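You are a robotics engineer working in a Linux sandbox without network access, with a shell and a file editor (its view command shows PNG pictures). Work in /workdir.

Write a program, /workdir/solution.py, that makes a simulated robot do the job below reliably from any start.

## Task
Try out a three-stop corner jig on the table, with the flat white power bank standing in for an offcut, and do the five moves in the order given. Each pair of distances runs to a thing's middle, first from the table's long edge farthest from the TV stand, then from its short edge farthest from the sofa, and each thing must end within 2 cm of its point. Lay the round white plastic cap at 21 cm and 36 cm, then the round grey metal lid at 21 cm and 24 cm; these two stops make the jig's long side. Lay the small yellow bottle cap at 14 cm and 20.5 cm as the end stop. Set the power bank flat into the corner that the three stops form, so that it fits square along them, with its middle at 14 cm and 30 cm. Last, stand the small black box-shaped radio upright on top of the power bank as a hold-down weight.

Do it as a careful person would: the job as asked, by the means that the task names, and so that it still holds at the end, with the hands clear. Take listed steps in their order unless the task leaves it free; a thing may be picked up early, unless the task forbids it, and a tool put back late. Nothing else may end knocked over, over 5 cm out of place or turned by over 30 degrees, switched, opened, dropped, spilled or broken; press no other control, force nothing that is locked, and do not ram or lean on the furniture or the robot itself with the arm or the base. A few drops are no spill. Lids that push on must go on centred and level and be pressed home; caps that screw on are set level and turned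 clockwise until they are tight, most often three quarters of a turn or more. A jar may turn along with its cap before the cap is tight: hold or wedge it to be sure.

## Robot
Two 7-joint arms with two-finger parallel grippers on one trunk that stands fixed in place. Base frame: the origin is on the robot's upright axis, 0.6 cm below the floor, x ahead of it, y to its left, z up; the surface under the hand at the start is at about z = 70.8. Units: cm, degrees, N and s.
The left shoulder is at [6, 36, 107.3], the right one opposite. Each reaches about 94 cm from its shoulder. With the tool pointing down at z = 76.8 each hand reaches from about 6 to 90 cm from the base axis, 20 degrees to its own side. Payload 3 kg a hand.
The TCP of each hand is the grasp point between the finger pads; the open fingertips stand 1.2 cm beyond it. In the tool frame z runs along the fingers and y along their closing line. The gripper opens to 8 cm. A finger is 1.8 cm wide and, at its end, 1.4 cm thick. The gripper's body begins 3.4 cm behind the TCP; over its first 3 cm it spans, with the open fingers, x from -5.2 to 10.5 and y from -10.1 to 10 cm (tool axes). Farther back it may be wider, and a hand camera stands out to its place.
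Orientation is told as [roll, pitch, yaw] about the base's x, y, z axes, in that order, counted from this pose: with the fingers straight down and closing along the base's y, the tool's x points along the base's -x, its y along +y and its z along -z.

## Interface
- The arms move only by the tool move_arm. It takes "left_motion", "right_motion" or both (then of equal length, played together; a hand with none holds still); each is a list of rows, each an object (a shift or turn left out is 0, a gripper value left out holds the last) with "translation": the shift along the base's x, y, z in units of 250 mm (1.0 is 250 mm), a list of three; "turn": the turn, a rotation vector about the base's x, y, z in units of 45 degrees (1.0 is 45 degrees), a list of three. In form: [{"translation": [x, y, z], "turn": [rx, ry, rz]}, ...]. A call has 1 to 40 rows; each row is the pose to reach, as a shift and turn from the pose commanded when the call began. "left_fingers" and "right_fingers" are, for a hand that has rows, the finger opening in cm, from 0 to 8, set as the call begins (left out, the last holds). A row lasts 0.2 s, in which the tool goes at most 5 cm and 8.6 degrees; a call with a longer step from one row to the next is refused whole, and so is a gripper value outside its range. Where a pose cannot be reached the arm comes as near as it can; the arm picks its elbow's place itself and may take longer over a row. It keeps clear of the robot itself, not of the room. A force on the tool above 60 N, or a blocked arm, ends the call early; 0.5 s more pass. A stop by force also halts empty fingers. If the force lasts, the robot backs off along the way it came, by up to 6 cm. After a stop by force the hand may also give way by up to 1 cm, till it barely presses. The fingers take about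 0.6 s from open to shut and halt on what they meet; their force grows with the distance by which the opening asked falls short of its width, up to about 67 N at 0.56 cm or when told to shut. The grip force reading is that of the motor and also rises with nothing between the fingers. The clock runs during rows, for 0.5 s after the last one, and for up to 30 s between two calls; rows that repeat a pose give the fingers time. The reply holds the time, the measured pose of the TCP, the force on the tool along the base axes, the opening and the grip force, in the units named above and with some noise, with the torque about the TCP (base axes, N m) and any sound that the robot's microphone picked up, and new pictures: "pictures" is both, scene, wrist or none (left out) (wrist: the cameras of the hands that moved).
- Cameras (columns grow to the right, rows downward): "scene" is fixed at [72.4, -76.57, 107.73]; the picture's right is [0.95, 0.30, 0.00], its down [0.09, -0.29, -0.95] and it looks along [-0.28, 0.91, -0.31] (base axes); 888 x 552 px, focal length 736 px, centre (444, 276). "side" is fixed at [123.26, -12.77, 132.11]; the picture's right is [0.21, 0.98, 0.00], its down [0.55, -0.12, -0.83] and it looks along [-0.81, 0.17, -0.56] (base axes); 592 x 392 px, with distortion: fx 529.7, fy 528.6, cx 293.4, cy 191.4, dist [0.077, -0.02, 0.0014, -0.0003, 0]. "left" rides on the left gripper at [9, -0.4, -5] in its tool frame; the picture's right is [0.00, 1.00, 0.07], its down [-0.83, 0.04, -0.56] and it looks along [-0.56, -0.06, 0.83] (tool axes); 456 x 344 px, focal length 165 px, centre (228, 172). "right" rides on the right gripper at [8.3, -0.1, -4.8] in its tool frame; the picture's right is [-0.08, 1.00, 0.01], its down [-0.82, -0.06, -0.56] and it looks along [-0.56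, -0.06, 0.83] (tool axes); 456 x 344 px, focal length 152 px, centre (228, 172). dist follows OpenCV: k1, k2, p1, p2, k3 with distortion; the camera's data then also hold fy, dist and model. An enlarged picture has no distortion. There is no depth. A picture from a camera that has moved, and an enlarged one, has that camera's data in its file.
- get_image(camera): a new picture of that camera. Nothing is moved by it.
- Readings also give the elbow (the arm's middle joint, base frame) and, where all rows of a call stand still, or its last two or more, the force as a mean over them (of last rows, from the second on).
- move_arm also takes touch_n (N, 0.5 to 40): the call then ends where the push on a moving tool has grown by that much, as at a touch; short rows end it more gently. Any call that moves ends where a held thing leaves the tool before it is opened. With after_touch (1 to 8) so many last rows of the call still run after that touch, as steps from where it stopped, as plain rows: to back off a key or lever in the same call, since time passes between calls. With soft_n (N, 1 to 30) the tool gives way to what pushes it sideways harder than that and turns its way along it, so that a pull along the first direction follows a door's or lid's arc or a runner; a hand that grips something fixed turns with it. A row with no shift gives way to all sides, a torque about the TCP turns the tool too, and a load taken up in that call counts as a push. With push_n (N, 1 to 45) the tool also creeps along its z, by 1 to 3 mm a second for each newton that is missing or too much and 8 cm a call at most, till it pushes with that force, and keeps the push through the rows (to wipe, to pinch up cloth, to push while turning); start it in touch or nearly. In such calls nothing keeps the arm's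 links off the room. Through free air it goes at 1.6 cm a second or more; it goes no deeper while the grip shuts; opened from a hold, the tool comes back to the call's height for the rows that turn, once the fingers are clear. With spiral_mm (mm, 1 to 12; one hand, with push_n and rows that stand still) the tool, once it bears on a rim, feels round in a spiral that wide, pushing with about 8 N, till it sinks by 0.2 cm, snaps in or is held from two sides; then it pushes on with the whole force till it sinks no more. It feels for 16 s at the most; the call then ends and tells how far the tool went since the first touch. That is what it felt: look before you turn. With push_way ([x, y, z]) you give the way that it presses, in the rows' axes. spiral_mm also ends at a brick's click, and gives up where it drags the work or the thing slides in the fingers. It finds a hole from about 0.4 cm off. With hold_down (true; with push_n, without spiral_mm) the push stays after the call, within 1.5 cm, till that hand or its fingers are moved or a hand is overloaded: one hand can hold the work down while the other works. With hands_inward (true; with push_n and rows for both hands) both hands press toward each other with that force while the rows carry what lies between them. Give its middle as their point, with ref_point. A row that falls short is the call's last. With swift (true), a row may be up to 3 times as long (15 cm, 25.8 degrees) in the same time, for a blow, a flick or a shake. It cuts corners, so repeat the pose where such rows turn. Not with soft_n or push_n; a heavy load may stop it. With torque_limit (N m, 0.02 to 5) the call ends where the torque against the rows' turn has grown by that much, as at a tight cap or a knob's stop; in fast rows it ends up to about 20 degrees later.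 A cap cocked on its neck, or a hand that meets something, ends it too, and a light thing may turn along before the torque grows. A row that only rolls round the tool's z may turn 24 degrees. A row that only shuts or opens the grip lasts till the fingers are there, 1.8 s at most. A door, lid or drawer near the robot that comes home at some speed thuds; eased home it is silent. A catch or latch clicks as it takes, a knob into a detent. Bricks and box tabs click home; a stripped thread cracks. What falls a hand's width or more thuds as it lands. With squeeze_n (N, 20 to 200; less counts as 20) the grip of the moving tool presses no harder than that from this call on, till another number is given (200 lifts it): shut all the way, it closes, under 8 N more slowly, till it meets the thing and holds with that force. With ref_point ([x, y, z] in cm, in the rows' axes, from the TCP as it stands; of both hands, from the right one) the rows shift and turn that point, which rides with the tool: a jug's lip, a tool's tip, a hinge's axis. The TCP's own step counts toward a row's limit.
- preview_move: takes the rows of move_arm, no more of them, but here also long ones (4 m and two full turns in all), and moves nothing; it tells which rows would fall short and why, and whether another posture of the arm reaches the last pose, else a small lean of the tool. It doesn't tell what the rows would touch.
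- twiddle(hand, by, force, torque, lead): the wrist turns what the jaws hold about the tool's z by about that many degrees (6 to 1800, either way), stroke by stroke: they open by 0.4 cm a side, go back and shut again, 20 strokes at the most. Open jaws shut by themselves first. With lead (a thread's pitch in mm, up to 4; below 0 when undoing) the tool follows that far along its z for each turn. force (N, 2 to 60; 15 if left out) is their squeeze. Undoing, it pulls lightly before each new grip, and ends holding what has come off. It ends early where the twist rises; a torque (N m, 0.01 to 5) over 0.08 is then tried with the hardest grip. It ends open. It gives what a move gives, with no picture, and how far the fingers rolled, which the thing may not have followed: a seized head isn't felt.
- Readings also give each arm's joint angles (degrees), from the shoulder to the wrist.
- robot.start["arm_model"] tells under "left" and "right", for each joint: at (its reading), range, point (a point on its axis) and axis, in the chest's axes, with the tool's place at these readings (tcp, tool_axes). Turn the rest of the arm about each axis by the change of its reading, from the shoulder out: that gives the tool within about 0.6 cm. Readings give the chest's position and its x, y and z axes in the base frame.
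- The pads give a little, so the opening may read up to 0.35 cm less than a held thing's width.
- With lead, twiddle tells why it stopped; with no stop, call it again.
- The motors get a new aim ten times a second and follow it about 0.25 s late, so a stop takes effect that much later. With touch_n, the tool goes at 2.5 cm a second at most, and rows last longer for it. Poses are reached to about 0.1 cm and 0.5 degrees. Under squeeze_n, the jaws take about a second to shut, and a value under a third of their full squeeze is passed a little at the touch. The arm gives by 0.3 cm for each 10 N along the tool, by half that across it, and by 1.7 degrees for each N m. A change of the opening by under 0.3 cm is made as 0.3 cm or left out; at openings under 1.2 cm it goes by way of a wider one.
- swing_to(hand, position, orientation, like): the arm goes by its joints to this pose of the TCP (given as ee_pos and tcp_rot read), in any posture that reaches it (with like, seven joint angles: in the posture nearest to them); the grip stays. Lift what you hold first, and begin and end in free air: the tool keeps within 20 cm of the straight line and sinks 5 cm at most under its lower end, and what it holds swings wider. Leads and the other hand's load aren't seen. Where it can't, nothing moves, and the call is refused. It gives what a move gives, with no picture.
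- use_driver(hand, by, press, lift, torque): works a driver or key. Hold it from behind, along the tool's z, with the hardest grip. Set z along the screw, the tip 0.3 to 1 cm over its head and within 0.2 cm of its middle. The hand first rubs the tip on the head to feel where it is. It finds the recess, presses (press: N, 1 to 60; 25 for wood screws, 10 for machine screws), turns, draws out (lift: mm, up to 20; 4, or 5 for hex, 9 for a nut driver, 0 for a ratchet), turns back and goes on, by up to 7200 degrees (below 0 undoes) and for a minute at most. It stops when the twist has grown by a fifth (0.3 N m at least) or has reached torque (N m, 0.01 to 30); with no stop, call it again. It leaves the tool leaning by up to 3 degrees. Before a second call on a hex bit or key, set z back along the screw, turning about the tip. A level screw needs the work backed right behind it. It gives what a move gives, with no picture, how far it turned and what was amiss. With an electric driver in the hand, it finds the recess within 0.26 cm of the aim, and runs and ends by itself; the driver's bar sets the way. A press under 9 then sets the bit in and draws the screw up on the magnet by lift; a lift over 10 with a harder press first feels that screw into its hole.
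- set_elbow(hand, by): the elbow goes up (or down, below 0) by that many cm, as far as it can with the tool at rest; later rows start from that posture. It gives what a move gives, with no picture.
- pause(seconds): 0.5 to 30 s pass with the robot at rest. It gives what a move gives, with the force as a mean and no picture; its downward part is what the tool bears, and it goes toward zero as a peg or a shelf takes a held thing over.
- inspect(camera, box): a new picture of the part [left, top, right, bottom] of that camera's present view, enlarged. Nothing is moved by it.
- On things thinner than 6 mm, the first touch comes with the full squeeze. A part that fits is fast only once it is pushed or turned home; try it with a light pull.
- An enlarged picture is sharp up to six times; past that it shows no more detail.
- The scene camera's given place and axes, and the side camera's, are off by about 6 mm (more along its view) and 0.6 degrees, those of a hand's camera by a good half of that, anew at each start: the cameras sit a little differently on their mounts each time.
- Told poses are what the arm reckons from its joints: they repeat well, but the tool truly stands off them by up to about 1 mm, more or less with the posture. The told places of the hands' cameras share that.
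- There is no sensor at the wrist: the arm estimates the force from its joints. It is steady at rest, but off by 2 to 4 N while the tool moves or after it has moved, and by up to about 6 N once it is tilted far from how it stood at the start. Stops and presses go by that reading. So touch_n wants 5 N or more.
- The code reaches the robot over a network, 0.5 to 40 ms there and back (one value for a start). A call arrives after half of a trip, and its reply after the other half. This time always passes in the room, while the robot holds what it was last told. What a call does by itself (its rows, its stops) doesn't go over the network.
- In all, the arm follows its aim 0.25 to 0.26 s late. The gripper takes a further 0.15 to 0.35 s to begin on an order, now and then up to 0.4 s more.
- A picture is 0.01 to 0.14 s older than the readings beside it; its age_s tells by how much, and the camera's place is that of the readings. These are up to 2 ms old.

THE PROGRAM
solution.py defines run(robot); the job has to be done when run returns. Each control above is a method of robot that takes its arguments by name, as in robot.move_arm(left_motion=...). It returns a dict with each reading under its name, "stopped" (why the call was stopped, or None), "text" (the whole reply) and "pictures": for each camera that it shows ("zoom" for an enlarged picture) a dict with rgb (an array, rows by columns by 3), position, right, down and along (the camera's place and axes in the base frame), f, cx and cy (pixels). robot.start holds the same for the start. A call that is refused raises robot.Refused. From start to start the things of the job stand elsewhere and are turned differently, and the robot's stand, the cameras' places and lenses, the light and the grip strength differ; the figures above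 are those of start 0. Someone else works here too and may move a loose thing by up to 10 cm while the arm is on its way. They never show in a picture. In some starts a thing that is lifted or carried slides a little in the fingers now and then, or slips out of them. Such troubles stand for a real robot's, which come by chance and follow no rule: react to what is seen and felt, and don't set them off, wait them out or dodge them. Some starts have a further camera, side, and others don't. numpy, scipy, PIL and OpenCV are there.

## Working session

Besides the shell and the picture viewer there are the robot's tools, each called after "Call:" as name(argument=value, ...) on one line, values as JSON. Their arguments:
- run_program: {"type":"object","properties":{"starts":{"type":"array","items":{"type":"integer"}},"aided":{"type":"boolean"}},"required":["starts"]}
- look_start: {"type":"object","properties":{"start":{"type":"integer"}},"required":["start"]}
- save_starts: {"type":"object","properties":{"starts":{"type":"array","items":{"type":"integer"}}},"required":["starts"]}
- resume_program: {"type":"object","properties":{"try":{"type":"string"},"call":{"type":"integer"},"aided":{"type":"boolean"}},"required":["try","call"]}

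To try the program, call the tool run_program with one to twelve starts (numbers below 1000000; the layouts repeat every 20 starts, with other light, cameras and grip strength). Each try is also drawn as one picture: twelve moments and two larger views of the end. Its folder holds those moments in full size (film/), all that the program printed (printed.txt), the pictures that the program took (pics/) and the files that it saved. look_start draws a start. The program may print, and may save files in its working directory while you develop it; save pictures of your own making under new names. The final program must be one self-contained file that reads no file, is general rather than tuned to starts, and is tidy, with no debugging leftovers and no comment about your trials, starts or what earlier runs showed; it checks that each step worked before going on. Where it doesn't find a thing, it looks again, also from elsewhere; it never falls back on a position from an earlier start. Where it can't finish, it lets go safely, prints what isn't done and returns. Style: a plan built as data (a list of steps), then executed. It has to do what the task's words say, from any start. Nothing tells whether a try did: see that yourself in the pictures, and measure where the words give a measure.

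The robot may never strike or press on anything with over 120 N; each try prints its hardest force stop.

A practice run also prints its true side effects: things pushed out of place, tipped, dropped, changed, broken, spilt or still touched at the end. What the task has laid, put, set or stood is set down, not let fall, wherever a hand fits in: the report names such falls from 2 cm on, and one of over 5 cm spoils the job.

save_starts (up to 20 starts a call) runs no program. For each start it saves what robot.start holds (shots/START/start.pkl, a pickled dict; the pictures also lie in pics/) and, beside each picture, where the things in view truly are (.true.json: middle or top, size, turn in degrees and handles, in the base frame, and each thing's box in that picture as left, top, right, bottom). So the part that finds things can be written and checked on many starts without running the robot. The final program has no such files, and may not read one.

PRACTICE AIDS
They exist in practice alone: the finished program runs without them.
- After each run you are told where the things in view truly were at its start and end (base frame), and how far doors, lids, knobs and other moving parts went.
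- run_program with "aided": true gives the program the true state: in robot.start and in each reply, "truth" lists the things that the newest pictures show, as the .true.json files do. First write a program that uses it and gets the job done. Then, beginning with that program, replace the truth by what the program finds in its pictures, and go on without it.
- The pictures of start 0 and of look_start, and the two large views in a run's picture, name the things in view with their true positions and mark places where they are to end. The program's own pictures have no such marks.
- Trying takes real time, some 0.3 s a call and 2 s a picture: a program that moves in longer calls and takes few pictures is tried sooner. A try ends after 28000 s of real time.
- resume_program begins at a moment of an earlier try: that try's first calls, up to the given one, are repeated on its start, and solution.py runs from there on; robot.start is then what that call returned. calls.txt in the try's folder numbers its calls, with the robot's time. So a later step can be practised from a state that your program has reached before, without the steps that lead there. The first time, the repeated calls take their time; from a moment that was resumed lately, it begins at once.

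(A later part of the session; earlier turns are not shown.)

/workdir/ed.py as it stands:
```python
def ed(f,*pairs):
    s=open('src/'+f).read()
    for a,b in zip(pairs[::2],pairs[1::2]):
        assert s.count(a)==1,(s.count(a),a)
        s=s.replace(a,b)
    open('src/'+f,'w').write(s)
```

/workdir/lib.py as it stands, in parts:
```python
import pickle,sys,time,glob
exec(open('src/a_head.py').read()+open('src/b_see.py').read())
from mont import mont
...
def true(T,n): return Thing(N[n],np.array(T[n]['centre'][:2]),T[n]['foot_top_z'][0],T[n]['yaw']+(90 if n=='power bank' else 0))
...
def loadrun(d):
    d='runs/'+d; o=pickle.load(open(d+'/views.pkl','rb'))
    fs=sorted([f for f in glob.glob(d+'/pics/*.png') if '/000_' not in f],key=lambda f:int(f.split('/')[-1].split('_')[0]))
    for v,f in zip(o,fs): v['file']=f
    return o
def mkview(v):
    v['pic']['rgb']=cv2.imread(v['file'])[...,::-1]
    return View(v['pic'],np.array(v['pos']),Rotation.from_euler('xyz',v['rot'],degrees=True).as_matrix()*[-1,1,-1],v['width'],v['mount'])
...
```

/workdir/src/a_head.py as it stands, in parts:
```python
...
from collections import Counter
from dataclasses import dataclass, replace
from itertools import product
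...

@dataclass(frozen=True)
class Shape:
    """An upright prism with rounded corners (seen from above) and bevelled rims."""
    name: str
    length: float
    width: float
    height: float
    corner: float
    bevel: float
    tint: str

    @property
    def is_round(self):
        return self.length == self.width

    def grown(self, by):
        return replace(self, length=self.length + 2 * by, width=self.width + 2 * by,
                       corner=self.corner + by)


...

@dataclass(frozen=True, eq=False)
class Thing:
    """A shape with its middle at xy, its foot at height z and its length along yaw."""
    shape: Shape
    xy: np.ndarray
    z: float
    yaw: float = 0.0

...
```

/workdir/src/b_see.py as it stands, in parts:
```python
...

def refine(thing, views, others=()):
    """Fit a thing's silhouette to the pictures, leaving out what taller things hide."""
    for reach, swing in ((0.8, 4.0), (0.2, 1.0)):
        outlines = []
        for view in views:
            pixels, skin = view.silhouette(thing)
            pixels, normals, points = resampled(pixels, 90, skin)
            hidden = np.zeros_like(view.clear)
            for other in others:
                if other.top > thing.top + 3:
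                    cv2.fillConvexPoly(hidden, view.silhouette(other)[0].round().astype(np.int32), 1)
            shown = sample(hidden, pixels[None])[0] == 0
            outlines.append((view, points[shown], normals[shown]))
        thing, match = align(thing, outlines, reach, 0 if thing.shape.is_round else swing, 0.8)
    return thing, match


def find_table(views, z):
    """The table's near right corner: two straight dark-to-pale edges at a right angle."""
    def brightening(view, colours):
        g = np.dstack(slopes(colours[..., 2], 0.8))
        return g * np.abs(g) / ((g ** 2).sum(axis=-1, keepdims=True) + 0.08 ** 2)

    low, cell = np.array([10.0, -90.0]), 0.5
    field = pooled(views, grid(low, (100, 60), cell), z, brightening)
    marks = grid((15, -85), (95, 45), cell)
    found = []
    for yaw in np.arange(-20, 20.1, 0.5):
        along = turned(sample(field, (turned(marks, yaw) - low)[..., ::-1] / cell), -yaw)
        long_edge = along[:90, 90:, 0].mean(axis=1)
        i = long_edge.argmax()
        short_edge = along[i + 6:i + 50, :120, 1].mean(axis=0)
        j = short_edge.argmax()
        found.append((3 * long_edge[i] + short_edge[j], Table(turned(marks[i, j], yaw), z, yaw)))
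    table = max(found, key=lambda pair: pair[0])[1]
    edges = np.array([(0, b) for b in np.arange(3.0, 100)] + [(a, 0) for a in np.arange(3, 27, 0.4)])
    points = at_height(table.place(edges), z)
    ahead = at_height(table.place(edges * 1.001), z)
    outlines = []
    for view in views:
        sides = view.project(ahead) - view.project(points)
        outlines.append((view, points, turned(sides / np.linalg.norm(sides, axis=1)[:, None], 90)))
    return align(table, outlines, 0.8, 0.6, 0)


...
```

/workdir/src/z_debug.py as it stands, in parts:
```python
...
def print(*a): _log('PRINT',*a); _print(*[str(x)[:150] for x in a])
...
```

```bash
cd /workdir && cat > e.py <<'EOF'
from ed import ed
ed('a_head.py',
'from dataclasses import dataclass, replace','from dataclasses import dataclass, replace',
'''@dataclass(frozen=True)
class Shape:
    """An upright prism with rounded corners (seen from above) and bevelled rims."""
''','''@dataclass(frozen=True, eq=False)
class Shape:
    """An upright prism with rounded corners (seen from above) and bevelled rims.

    Shapes of one name count as equal, so a measured size can stand in for the usual one.
    """
''',
'''    @property
    def is_round(self):''','''    def __eq__(self, other):
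        return isinstance(other, Shape) and self.name == other.name

    def __hash__(self):
        return hash(self.name)

    @property
    def is_round(self):''',
'''    def grown(self, by):''','''    def scaled(self, by):
        return replace(self, length=self.length * by, width=self.width * by,
                       height=self.height * by, corner=self.corner * by)

    def grown(self, by):''')
ed('b_see.py',
'''def find_table(''','''def fit_size(thing, views, others):
    """The thing at the size, within some percent of its usual one, that the pictures show."""
    fits = []
    for change in np.arange(-0.075, 0.08, 0.015):
        sized, match = refine(replace(thing, shape=thing.shape.scaled(1 + change)), views, others, 0.2)
        fits.append((match - 0.3 * abs(change), sized))
    return max(fits, key=lambda fit: fit[0])[1]


def find_table(''',
'def refine(thing, views, others=()):','def refine(thing, views, others=(), swell=0.8):',
'else swing, 0.8)','else swing, swell)')
EOF
python3 e.py; cat > t5.py <<'EOF'
from lib import *
from multiprocessing import Pool
def f(d):
    cv2.setNumThreads(1)
    o=loadrun(d); V=[mkview(v) for v in o[22:30]]; T=o[29]['truth']; out=[]
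    for n in N:
        t=true(T,n); oth=[true(T,m) for m in N if m!=n]
        out.append([fit_size(replace(t,shape=t.shape.scaled(k)),V,oth).shape.width/t.shape.width for k in(1,1.05,0.95)])
    return d,np.array(out).T
for d,r in Pool(2).map(f,[d[5:] for d in sorted(glob.glob('runs/011*')+glob.glob('runs/006_start1*'))]): print(d[9:],*[(x*100).round().astype(int) for x in r])
EOF
time python3 t5.py
```

```text
11 [103 100  97 100  98] [103 100  97 100  99] [102  96  95  98  99]
12 [101 100  97 100  98] [103 105  97 100  97] [102 101  95  99  98]
13 [100 100  96  97  97] [100 103  97  97  97] [98 98 95 98 98]
14 [103 101 100 100 100] [103 103 100 100  99] [102  99  95  94  99]
15 [101 100  97  98  98] [102 103  97  99  99] [99 99 95 98 99]
16 [100 100  96 100  98] [102 102  97 100  99] [101  99  95 101  98]
18 [100 100  94  98  97] [102 103  97  99  97] [99 99 92 98 96]
0 [100 100  94  92  98] [103 105  97  97  99] [99 99 95 94 98]
17 [103 101  98 100  98] [103 105  97 102  99] [102 101  95 101  98]
19 [100 100  97 100  98] [103 100  97 100  99] [99 99 95 99 99]
22 [100 100  92 100  98] [102 103  97 100  99] [99 95 91 99 98]
4 [100 100  97 100  98] [102 102  97  99  99] [98 98 94 98 98]
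9 [100 100 100 100  98] [103 105 105 100  99] [99 99 96 99 98]
real	2m33.429s
user	5m0.510s
sys	0m3.780s
```

```bash
cd /workdir && cat mk.sh && wc -l src/*.py && cat src/a_head.py src/b_see.py
```

```text
#!/bin/bash
cd /workdir; cat src/a_head.py src/b_see.py src/c_move.py src/d_job.py > solution.py
[ "$1" = final ] || cat src/z_debug.py $1 >> solution.py
python3 -c "import solution"
  174 src/a_head.py
  305 src/b_see.py
  203 src/c_move.py
  418 src/d_job.py
   72 src/z_debug.py
 1172 total
"""Lay out a three-stop corner jig, set a power bank into it and weigh it down with a radio.

Lengths are in cm and angles in degrees. Places are in the robot's base frame, but for
"marks": distances from the table's near long edge and from its right-hand short edge.
"""
from collections import Counter
from dataclasses import dataclass, replace
from itertools import product

import cv2
import numpy as np
from scipy import ndimage, optimize
from scipy.spatial.transform import Rotation


# ---------------------------------------------------------------- the job

@dataclass(frozen=True, eq=False)
class Shape:
    """An upright prism with rounded corners (seen from above) and bevelled rims.

    Shapes of one name count as equal, so a measured size can stand in for the usual one.
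    """
    name: str
    length: float
    width: float
    height: float
    corner: float
    bevel: float
    tint: str

    def __eq__(self, other):
        return isinstance(other, Shape) and self.name == other.name

    def __hash__(self):
        return hash(self.name)

    @property
    def is_round(self):
        return self.length == self.width

    def scaled(self, by):
        return replace(self, length=self.length * by, width=self.width * by,
                       height=self.height * by, corner=self.corner * by)

    def grown(self, by):
        return replace(self, length=self.length + 2 * by, width=self.width + 2 * by,
                       corner=self.corner + by)


WHITE_CAP = Shape("white cap", 6.2, 6.2, 3.0, 3.1, 0.1, "pale")
GREY_LID = Shape("grey lid", 6.2, 6.2, 1.4, 3.1, 0.1, "pale")
YELLOW_CAP = Shape("yellow cap", 4.0, 4.0, 1.5, 2.0, 0.15, "yellow")
POWER_BANK = Shape("power bank", 14.0, 6.8, 1.6, 0.7, 0.4, "pale")
RADIO = Shape("radio", 10.0, 5.0, 11.0, 1.0, 1.0, "dark")
GLASS = Shape("glass", 7.8, 7.8, 8.5, 3.9, 0.0, "clear")


@dataclass(frozen=True)
class Step:
    """Put a thing at its marks, lengthwise along the table, or else on top of another thing."""
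    shape: Shape
    marks: tuple = None
    on: Shape = None
    within: float = 0.6


PLAN = [
    Step(WHITE_CAP, marks=(21.0, 36.0)),
    Step(GREY_LID, marks=(21.0, 24.0)),
    Step(YELLOW_CAP, marks=(14.0, 20.5)),
    Step(POWER_BANK, marks=(14.0, 30.0)),
    Step(RADIO, on=POWER_BANK, within=1.2),
]


class Trouble(Exception):
    """Something did not go as planned; the message says what."""


# ---------------------------------------------------------------- geometry

def turned(xy, angle):
    c, s = np.cos(np.radians(angle)), np.sin(np.radians(angle))
    return np.asarray(xy, float) @ np.array([[c, s], [-s, c]])


def wrapped(angle, period=360.0):
    return (angle + period / 2) % period - period / 2


def at_height(xy, z):
    xy = np.asarray(xy, float)
    return np.concatenate([xy, np.full(xy.shape[:-1] + (1,), z)], axis=-1)


@dataclass(frozen=True, eq=False)
class Thing:
    """A shape with its middle at xy, its foot at height z and its length along yaw."""
    shape: Shape
    xy: np.ndarray
    z: float
    yaw: float = 0.0

    @property
    def top(self):
        return self.z + self.shape.height

    def ring(self, inset=0.0):
        """The outline as seen from above."""
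        s = self.shape
        angles = np.radians(np.add.outer([0, 90, 180, 270], np.linspace(0.1, 89.9, 10)).ravel())
        out = np.stack([np.cos(angles), np.sin(angles)], axis=1)
        core = np.array([s.length, s.width]) / 2 - s.corner
        return self.xy + turned(np.sign(out) * core + out * (s.corner - inset), self.yaw)

    def foot(self, inset=0.0):
        """Points spread over the underside."""
        rim = resampled(self.ring(inset), 30)[0]
        return at_height(np.concatenate([rim, (rim[::3] + self.xy) / 2]), self.z + 0.01)

    def skin(self):
        """Points whose convex hull is the thing."""
        bevel, rings = self.shape.bevel, []
        for angle in np.radians([0, 30, 60, 90]):
            ring, rise = self.ring(bevel * (1 - np.cos(angle))), bevel * (1 - np.sin(angle))
            rings += [at_height(ring, self.z + rise), at_height(ring, self.top - rise)]
        return np.concatenate(rings)

    def distance(self, xy):
        """Level distance of points from the outline; below zero inside."""
        s = self.shape
        core = np.array([s.length, s.width]) / 2 - s.corner
        q = np.abs(turned(xy - self.xy, -self.yaw)) - core
        return np.linalg.norm(np.maximum(q, 0), axis=-1) + np.minimum(q.max(axis=-1), 0) - s.corner


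@dataclass(frozen=True, eq=False)
class Table:
    """The corner that marks are measured from, the top's height and the short edge's heading."""
    xy: np.ndarray
    z: float
    yaw: float

    def place(self, marks):
        return self.xy + turned(marks, self.yaw)

    def marks(self, xy):
        return turned(xy - self.xy, -self.yaw)

    def lay(self, shape, marks):
        """A shape on the top, at these marks, lengthwise along the long edge."""
        return Thing(shape, self.place(marks), self.z, self.yaw + 90)


def grid(low, high, cell):
    """Points of a level grid, indexed by x and then y."""
    axes = [np.arange(a, b, cell) for a, b in zip(low, high)]
    return np.stack(np.meshgrid(*axes, indexing="ij"), axis=-1)


def resampled(polygon, count, *attached):
    """Evenly spaced points round a polygon, their normals, and attached values at them."""
    closed = [np.concatenate([a, a[:1]]) for a in (polygon, *attached)]
    sides = np.diff(closed[0], axis=0)
    lengths = np.linalg.norm(sides, axis=1) + 1e-9
    run = np.concatenate([[0], np.cumsum(lengths)])
    at = (np.arange(count) + 0.5) * run[-1] / count
    i = np.searchsorted(run, at) - 1
    share = ((at - run[i]) / lengths[i])[:, None]
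    points, *values = [a[i] * (1 - share) + a[i + 1] * share for a in closed]
    return (points, turned(sides[i] / lengths[i, None], -90), *values)


# ---------------------------------------------------------------- seeing

CELL = 0.25                                 # side of a cell of the level search maps
WORK_AREA = ((-1.0, 0.0), (45.0, 124.0))    # marks between which things are looked for
ROOM_CELLS = grid((20, -68), (96, 78), CELL)
LIKELY = 0.18                               # search score from which a place is worth fitting
SEEN = 0.42                                 # outline match from which a thing counts as seen
MOUNT_PLAY = np.array([0.5, 0.5, 1.0, 0.5, 0.5, 0.5])   # usual error of a camera's place and axes


class View:
    """A hand camera's picture. `mount` corrects the camera's told place and axes."""

    def __init__(self, picture, tcp, tool_axes, opening, mount):
        rgb = picture["rgb"]
        self.f, self.centre = picture["f"], np.array([picture["cx"], picture["cy"]]) - 0.5
        self.position, self.mount = np.array(picture["position"]), mount
        self.axes = np.array([picture[key] for key in ("right", "down", "along")])
        self.rgb = rgb.astype(np.float32)
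        self.log = np.log(self.rgb + 10)
        self.clear = np.zeros(rgb.shape[:2], np.float32)
        self.clear[2:-2, 2:-2] = 1
        parts = [product((-3.2, 3.2), (-10.5, 10.5), (-3.2, -5.0))]
        for side in (-1, 1):
            finger = [(x, y, z) for x in (-1.5, 1.5) for y, z in
                      ((-0.6, 1.8), (2.0, 1.8), (-0.6, -3.4), (3.4, -3.4))]
            parts.append([(x, side * (opening / 2 + y), z) for x, y, z in finger])
        for part in parts:
            pixels = self.project(tcp + np.array(list(part)) @ tool_axes.T)
            cv2.fillConvexPoly(self.clear, cv2.convexHull(pixels.round().astype(np.int32)), 0)

    def project(self, points):
        q = (points - self.position) @ self.axes.T - self.mount[:3]
        q = q @ Rotation.from_rotvec(self.mount[3:], degrees=True).as_matrix()
        return self.f * q[..., :2] / np.maximum(q[..., 2:], 0.05) + self.centre

    def flat(self, cells, z):
        """Log colours of a level grid at height z, and which cells the picture shows."""
        pixels = self.project(at_height(cells, z))
        return sample(self.log, pixels), self.shows(pixels)

    def shows(self, pixels):
        """Which pixels are in the picture and not covered by the hand."""
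        u, v = np.moveaxis(pixels.round().astype(int), -1, 0)
        return self.clear[v.clip(0, len(self.clear) - 1), u.clip(0, len(self.clear.T) - 1)] > 0

    def silhouette(self, thing):
        """The thing's outline in the picture, and the points of its skin that make it."""
        skin = thing.skin()
        pixels = self.project(skin)
        hull = cv2.convexHull(pixels.astype(np.float32), returnPoints=False).ravel()
        return pixels[hull], skin[hull]

    def table_colour(self, table):
        colours, shown = self.flat(table.place(grid((2, 2), (26, 120), 1.0)), table.z)
        return np.median(colours[shown] if shown.any() else self.log.reshape(-1, 3), axis=0)


def sample(image, pixels):
    return cv2.remap(image, pixels.astype(np.float32), None, cv2.INTER_LINEAR,
                     borderMode=cv2.BORDER_REPLICATE)


def slopes(image, blur):
    """Smoothed gradients along an image's first and second axis."""
    smooth = cv2.GaussianBlur(image, (0, 0), blur)
    return cv2.Sobel(smooth, -1, 0, 1) / 8, cv2.Sobel(smooth, -1, 1, 0) / 8


def pooled(views, cells, z, measure):
    """Mean over the views of a measure of the level plane at z; steep views count for more."""
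    total, weights = 0.0, 0.0
    for view in views:
        colours, shown = view.flat(cells, z)
        rays = at_height(cells, z) - view.position
        weight = ndimage.binary_erosion(shown, iterations=2, border_value=1)
        weight = (weight * rays[..., 2] ** 2 / (rays ** 2).sum(axis=-1))[..., None]
        total, weights = total + weight * measure(view, colours), weights + weight
    return (total / (weights + 0.02 * len(views))).astype(np.float32)


def edge_field(colours):
    """Strength of edges (0 to 1) times cosine and sine of twice their heading, and alone."""
    gx, gy = (g / CELL for g in slopes(colours, 0.8))
    xx, yy, xy = (g.mean(axis=-1) for g in (gx * gx, gy * gy, gx * gy))
    return np.stack([xx - yy, 2 * xy, xx + yy], axis=-1) / (xx + yy + 0.15 ** 2)[..., None]


def tint_field(tint, colours):
    """How well (0 to 1) log colours, taken against the table's, match a tint."""
    red, green, blue = np.moveaxis(colours, -1, 0)
    if tint == "yellow":
        return np.clip((np.minimum(red, green + 0.15) - np.maximum(blue, -0.8) - 0.3) / 0.3, 0, 1)
    grey = np.clip((0.5 - np.ptp(colours, axis=-1)) / 0.2, 0, 1)
    if tint == "dark":
        return grey * np.clip((-0.2 - green) / 0.4, 0, 1)
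    return grey * np.clip((green + 1.0) / 0.3, 0, 1)


def open_cells(cells, table, others, margin):
    """Which cells lie in the work area and clear of other things."""
    marks = table.marks(cells)
    free = ((marks > WORK_AREA[0]) & (marks < WORK_AREA[1])).all(axis=-1)
    for other in others:
        free &= other.distance(cells) > margin
    return free


def search(shape, views, table, z, cells, allowed):
    """The likeliest place of a shape whose foot is at height z, by its top's edges and tint."""
    def measure(view, colours):
        tint = tint_field(shape.tint, colours - view.table_colour(table))
        return np.dstack([edge_field(colours), tint])

    field = cv2.split(pooled(views, cells, z + shape.height - shape.bevel / 2, measure))
    half = int(np.hypot(shape.length, shape.width) / 2 / CELL) + 3
    patch = (grid((0, 0), (2 * half + 1,) * 2, 1) - half) * CELL
    best, best_score = None, -np.inf
    for yaw in [0] if shape.is_round else range(-90, 90, 4):
        model = Thing(shape, np.zeros(2), z, yaw)
        depth = model.distance(patch)
        nx, ny = np.gradient(depth, CELL)
        rim, inner = np.exp(-(depth / 0.2) ** 2), depth < -0.9
        rim, inner = rim / rim.sum(), inner / inner.sum()
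        kernels = rim * (nx * nx - ny * ny), rim * 2 * nx * ny, inner, inner
        cosine, sine, rough, tint = (cv2.filter2D(f, -1, k, borderType=cv2.BORDER_CONSTANT)
                                     for f, k in zip(field, kernels))
        plain = {"pale": -0.7 * rough, "clear": 0.0}.get(shape.tint, 0.3)
        score = np.where(allowed, (cosine + sine + plain) * tint, -1)
        if score.max() > best_score:
            best_score = score.max()
            best = replace(model, xy=cells.reshape(-1, 2)[score.argmax()])
    return best, float(best_score)


def align(subject, outlines, reach, swing, swell):
    """Shift and turn a thing or the table so that its outlines lie on edges in the pictures.

    Each outline is a view, points in space and the outline's normals in the picture. The
    search spans `reach` cm, `swing` degrees and `swell` pixels of the outline's size.
    Gives the moved subject and how well (0 to 1) it then matches.
    """
    span, fine = 14, 4
    offsets = np.arange(-span * fine, span * fine + 1) / fine
    profiles, rates = [], []
    for view, points, normals in outlines:
        pixels = view.project(points)
        shown = view.shows(pixels)
        if shown.sum() < 25:
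            continue
        points, pixels, normals = points[shown], pixels[shown], normals[shown]
        lines = pixels[:, None] + offsets[:, None] * normals[:, None]
        gv, gu = (sample(g, lines) for g in slopes(view.log, 0.7))
        nu, nv = normals.T[..., None, None]
        across = np.linalg.norm(gu * nu + gv * nv, axis=-1)
        edge = np.maximum(across - 0.7 * np.linalg.norm(gu * nv - gv * nu, axis=-1), 0)
        profiles.append(edge / (ndimage.maximum_filter1d(edge, 8 * fine, axis=1) + 0.02))
        moves = (1, 0, 0), (0, 1, 0), np.radians(at_height(turned(points[:, :2] - subject.xy, 90), 0))
        rate = [((view.project(points + 0.01 * np.array(m)) - pixels) * normals).sum(axis=1) / 0.01
                for m in moves]
        rates.append(np.array(rate + [np.ones(len(points))]))
    if not profiles:
        return subject, 0.0
    profiles, rates = np.concatenate(profiles), np.concatenate(rates, axis=1)
    change, spans = np.zeros(4), np.array([reach, reach, swing, swell], float)
    for counts in ((15, 15, 7, 3), (7, 7, 7, 3), (5, 5, 5, 3)):
        axes = [np.linspace(-s, s, n) if s else [0.0] for s, n in zip(spans, counts)]
        trials = change + np.array(list(product(*axes)))
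        columns = np.clip(np.rint((trials @ rates + span) * fine).astype(int), 0, len(offsets) - 1)
        scores = profiles[np.arange(len(profiles)), columns].mean(axis=1)
        change, spans = trials[scores.argmax()], spans * 1.5 / np.array(counts)
    return replace(subject, xy=subject.xy + change[:2], yaw=subject.yaw + change[2]), scores.max()


def refine(thing, views, others=(), swell=0.8):
    """Fit a thing's silhouette to the pictures, leaving out what taller things hide."""
    for reach, swing in ((0.8, 4.0), (0.2, 1.0)):
        outlines = []
        for view in views:
            pixels, skin = view.silhouette(thing)
            pixels, normals, points = resampled(pixels, 90, skin)
            hidden = np.zeros_like(view.clear)
            for other in others:
                if other.top > thing.top + 3:
                    cv2.fillConvexPoly(hidden, view.silhouette(other)[0].round().astype(np.int32), 1)
            shown = sample(hidden, pixels[None])[0] == 0
            outlines.append((view, points[shown], normals[shown]))
        thing, match = align(thing, outlines, reach, 0 if thing.shape.is_round else swing, swell)
    return thing, match


def fit_size(thing, views, others):
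    """The thing at the size, within some percent of its usual one, that the pictures show."""
    fits = []
    for change in np.arange(-0.075, 0.08, 0.015):
        sized, match = refine(replace(thing, shape=thing.shape.scaled(1 + change)), views, others, 0.2)
        fits.append((match - 0.3 * abs(change), sized))
    return max(fits, key=lambda fit: fit[0])[1]


def find_table(views, z):
    """The table's near right corner: two straight dark-to-pale edges at a right angle."""
    def brightening(view, colours):
        g = np.dstack(slopes(colours[..., 2], 0.8))
        return g * np.abs(g) / ((g ** 2).sum(axis=-1, keepdims=True) + 0.08 ** 2)

    low, cell = np.array([10.0, -90.0]), 0.5
    field = pooled(views, grid(low, (100, 60), cell), z, brightening)
    marks = grid((15, -85), (95, 45), cell)
    found = []
    for yaw in np.arange(-20, 20.1, 0.5):
        along = turned(sample(field, (turned(marks, yaw) - low)[..., ::-1] / cell), -yaw)
        long_edge = along[:90, 90:, 0].mean(axis=1)
        i = long_edge.argmax()
        short_edge = along[i + 6:i + 50, :120, 1].mean(axis=0)
        j = short_edge.argmax()
        found.append((3 * long_edge[i] + short_edge[j], Table(turned(marks[i, j], yaw), z, yaw)))
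    table = max(found, key=lambda pair: pair[0])[1]
    edges = np.array([(0, b) for b in np.arange(3.0, 100)] + [(a, 0) for a in np.arange(3, 27, 0.4)])
    points = at_height(table.place(edges), z)
    ahead = at_height(table.place(edges * 1.001), z)
    outlines = []
    for view in views:
        sides = view.project(ahead) - view.project(points)
        outlines.append((view, points, turned(sides / np.linalg.norm(sides, axis=1)[:, None], 90)))
    return align(table, outlines, 0.8, 0.6, 0)


def yellow_spot(view, cap):
    """The middle of the yellow blob where the cap should show, if it is whole in the picture."""
    outline = view.silhouette(cap)[0]
    middle, area = centroid(outline)
    if not view.shows(middle + 1.4 * (outline - middle)).all():
        return None
    window = middle + grid((-1, -1), (1, 1), 0.01) * 1.5 * np.sqrt(area)
    red, green, blue = np.moveaxis(sample(view.rgb, window), -1, 0)
    yellow = (red + green - 2 * blue) / (red + green + 20)
    blobs, count = ndimage.label(yellow > np.percentile(yellow, [40, 94]).mean())
    if not count:
        return None
    blob = blobs == 1 + np.bincount(blobs.ravel())[1:].argmax()
    return window[blob].mean(axis=0) if 0.7 < 9 * blob.mean() < 1.3 else None


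def centroid(polygon):
    m = cv2.moments(polygon.astype(np.float32))
    return np.array([m["m10"], m["m01"]]) / max(m["m00"], 1e-6), m["m00"]


def fit_mount(views, cap):
    """Set one camera's mount so that its views agree on the yellow cap; tell whether they do."""
    def misses(guess):
        mount[:] = guess[:6]
        moved = replace(cap, xy=guess[6:])
        return np.array([centroid(view.silhouette(moved)[0])[0] - spot for view, spot in spots])

    def residuals(guess):
        return np.concatenate([misses(guess).ravel() / 0.3, guess[:6] / MOUNT_PLAY])

    mount = views[0].mount
    spots = [(view, spot) for view in views if (spot := yellow_spot(view, cap)) is not None]
    while len(spots) >= 5:
        fit = optimize.least_squares(residuals, np.concatenate([np.zeros(6), cap.xy]),
                                     jac=lambda x: optimize.approx_fprime(x, residuals, 0.01))
        errors = np.linalg.norm(misses(fit.x), axis=1)
        if errors.max() < 0.6 and (np.abs(mount) < 3 * MOUNT_PLAY).all():
            return True
        del spots[errors.argmax()]
    mount[:] = 0
    return False


class Clutter:
    """The low, coloured things on the table (sponge, cloth, trays) as one obstacle."""

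    def __init__(self, views, table, things):
        def coloured(view, colours):
            return np.ptp(colours - view.table_colour(table), axis=-1, keepdims=True) > 0.28

        taken = pooled(views, ROOM_CELLS, table.z + 2, coloured)[..., 0] > 0.55
        taken &= (table.marks(ROOM_CELLS) > 3).all(axis=-1) & open_cells(ROOM_CELLS, table, things, 1)
        self.taken = ndimage.binary_opening(taken, iterations=2)
        outside, inside = (ndimage.distance_transform_edt(m) for m in (~self.taken, self.taken))
        self.gaps, self.top = (outside - inside) * CELL, table.z + 3.3

    def distance(self, xy):
        index = np.moveaxis((xy - ROOM_CELLS[0, 0]) / CELL, -1, 0)
        return ndimage.map_coordinates(self.gaps, index, order=1, mode="nearest")


def find_glasses(views, table, clutter, things):
    """The drinking glasses that stand among the clutter, found by their rims."""
    depth = table.marks(ROOM_CELLS)[..., 0]
    front = np.percentile(depth[clutter.taken], 15) if clutter.taken.any() else 0
    allowed = open_cells(ROOM_CELLS, table, [clutter, *things], 2.5) & (depth > front)
    glasses = []
    while len(glasses) < 4:
        glass, score = search(GLASS, views, table, table.z, ROOM_CELLS, allowed)
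        if score < 0.12:
            break
        glasses.append(glass)
        allowed &= glass.distance(ROOM_CELLS) > 3
    return glasses
```

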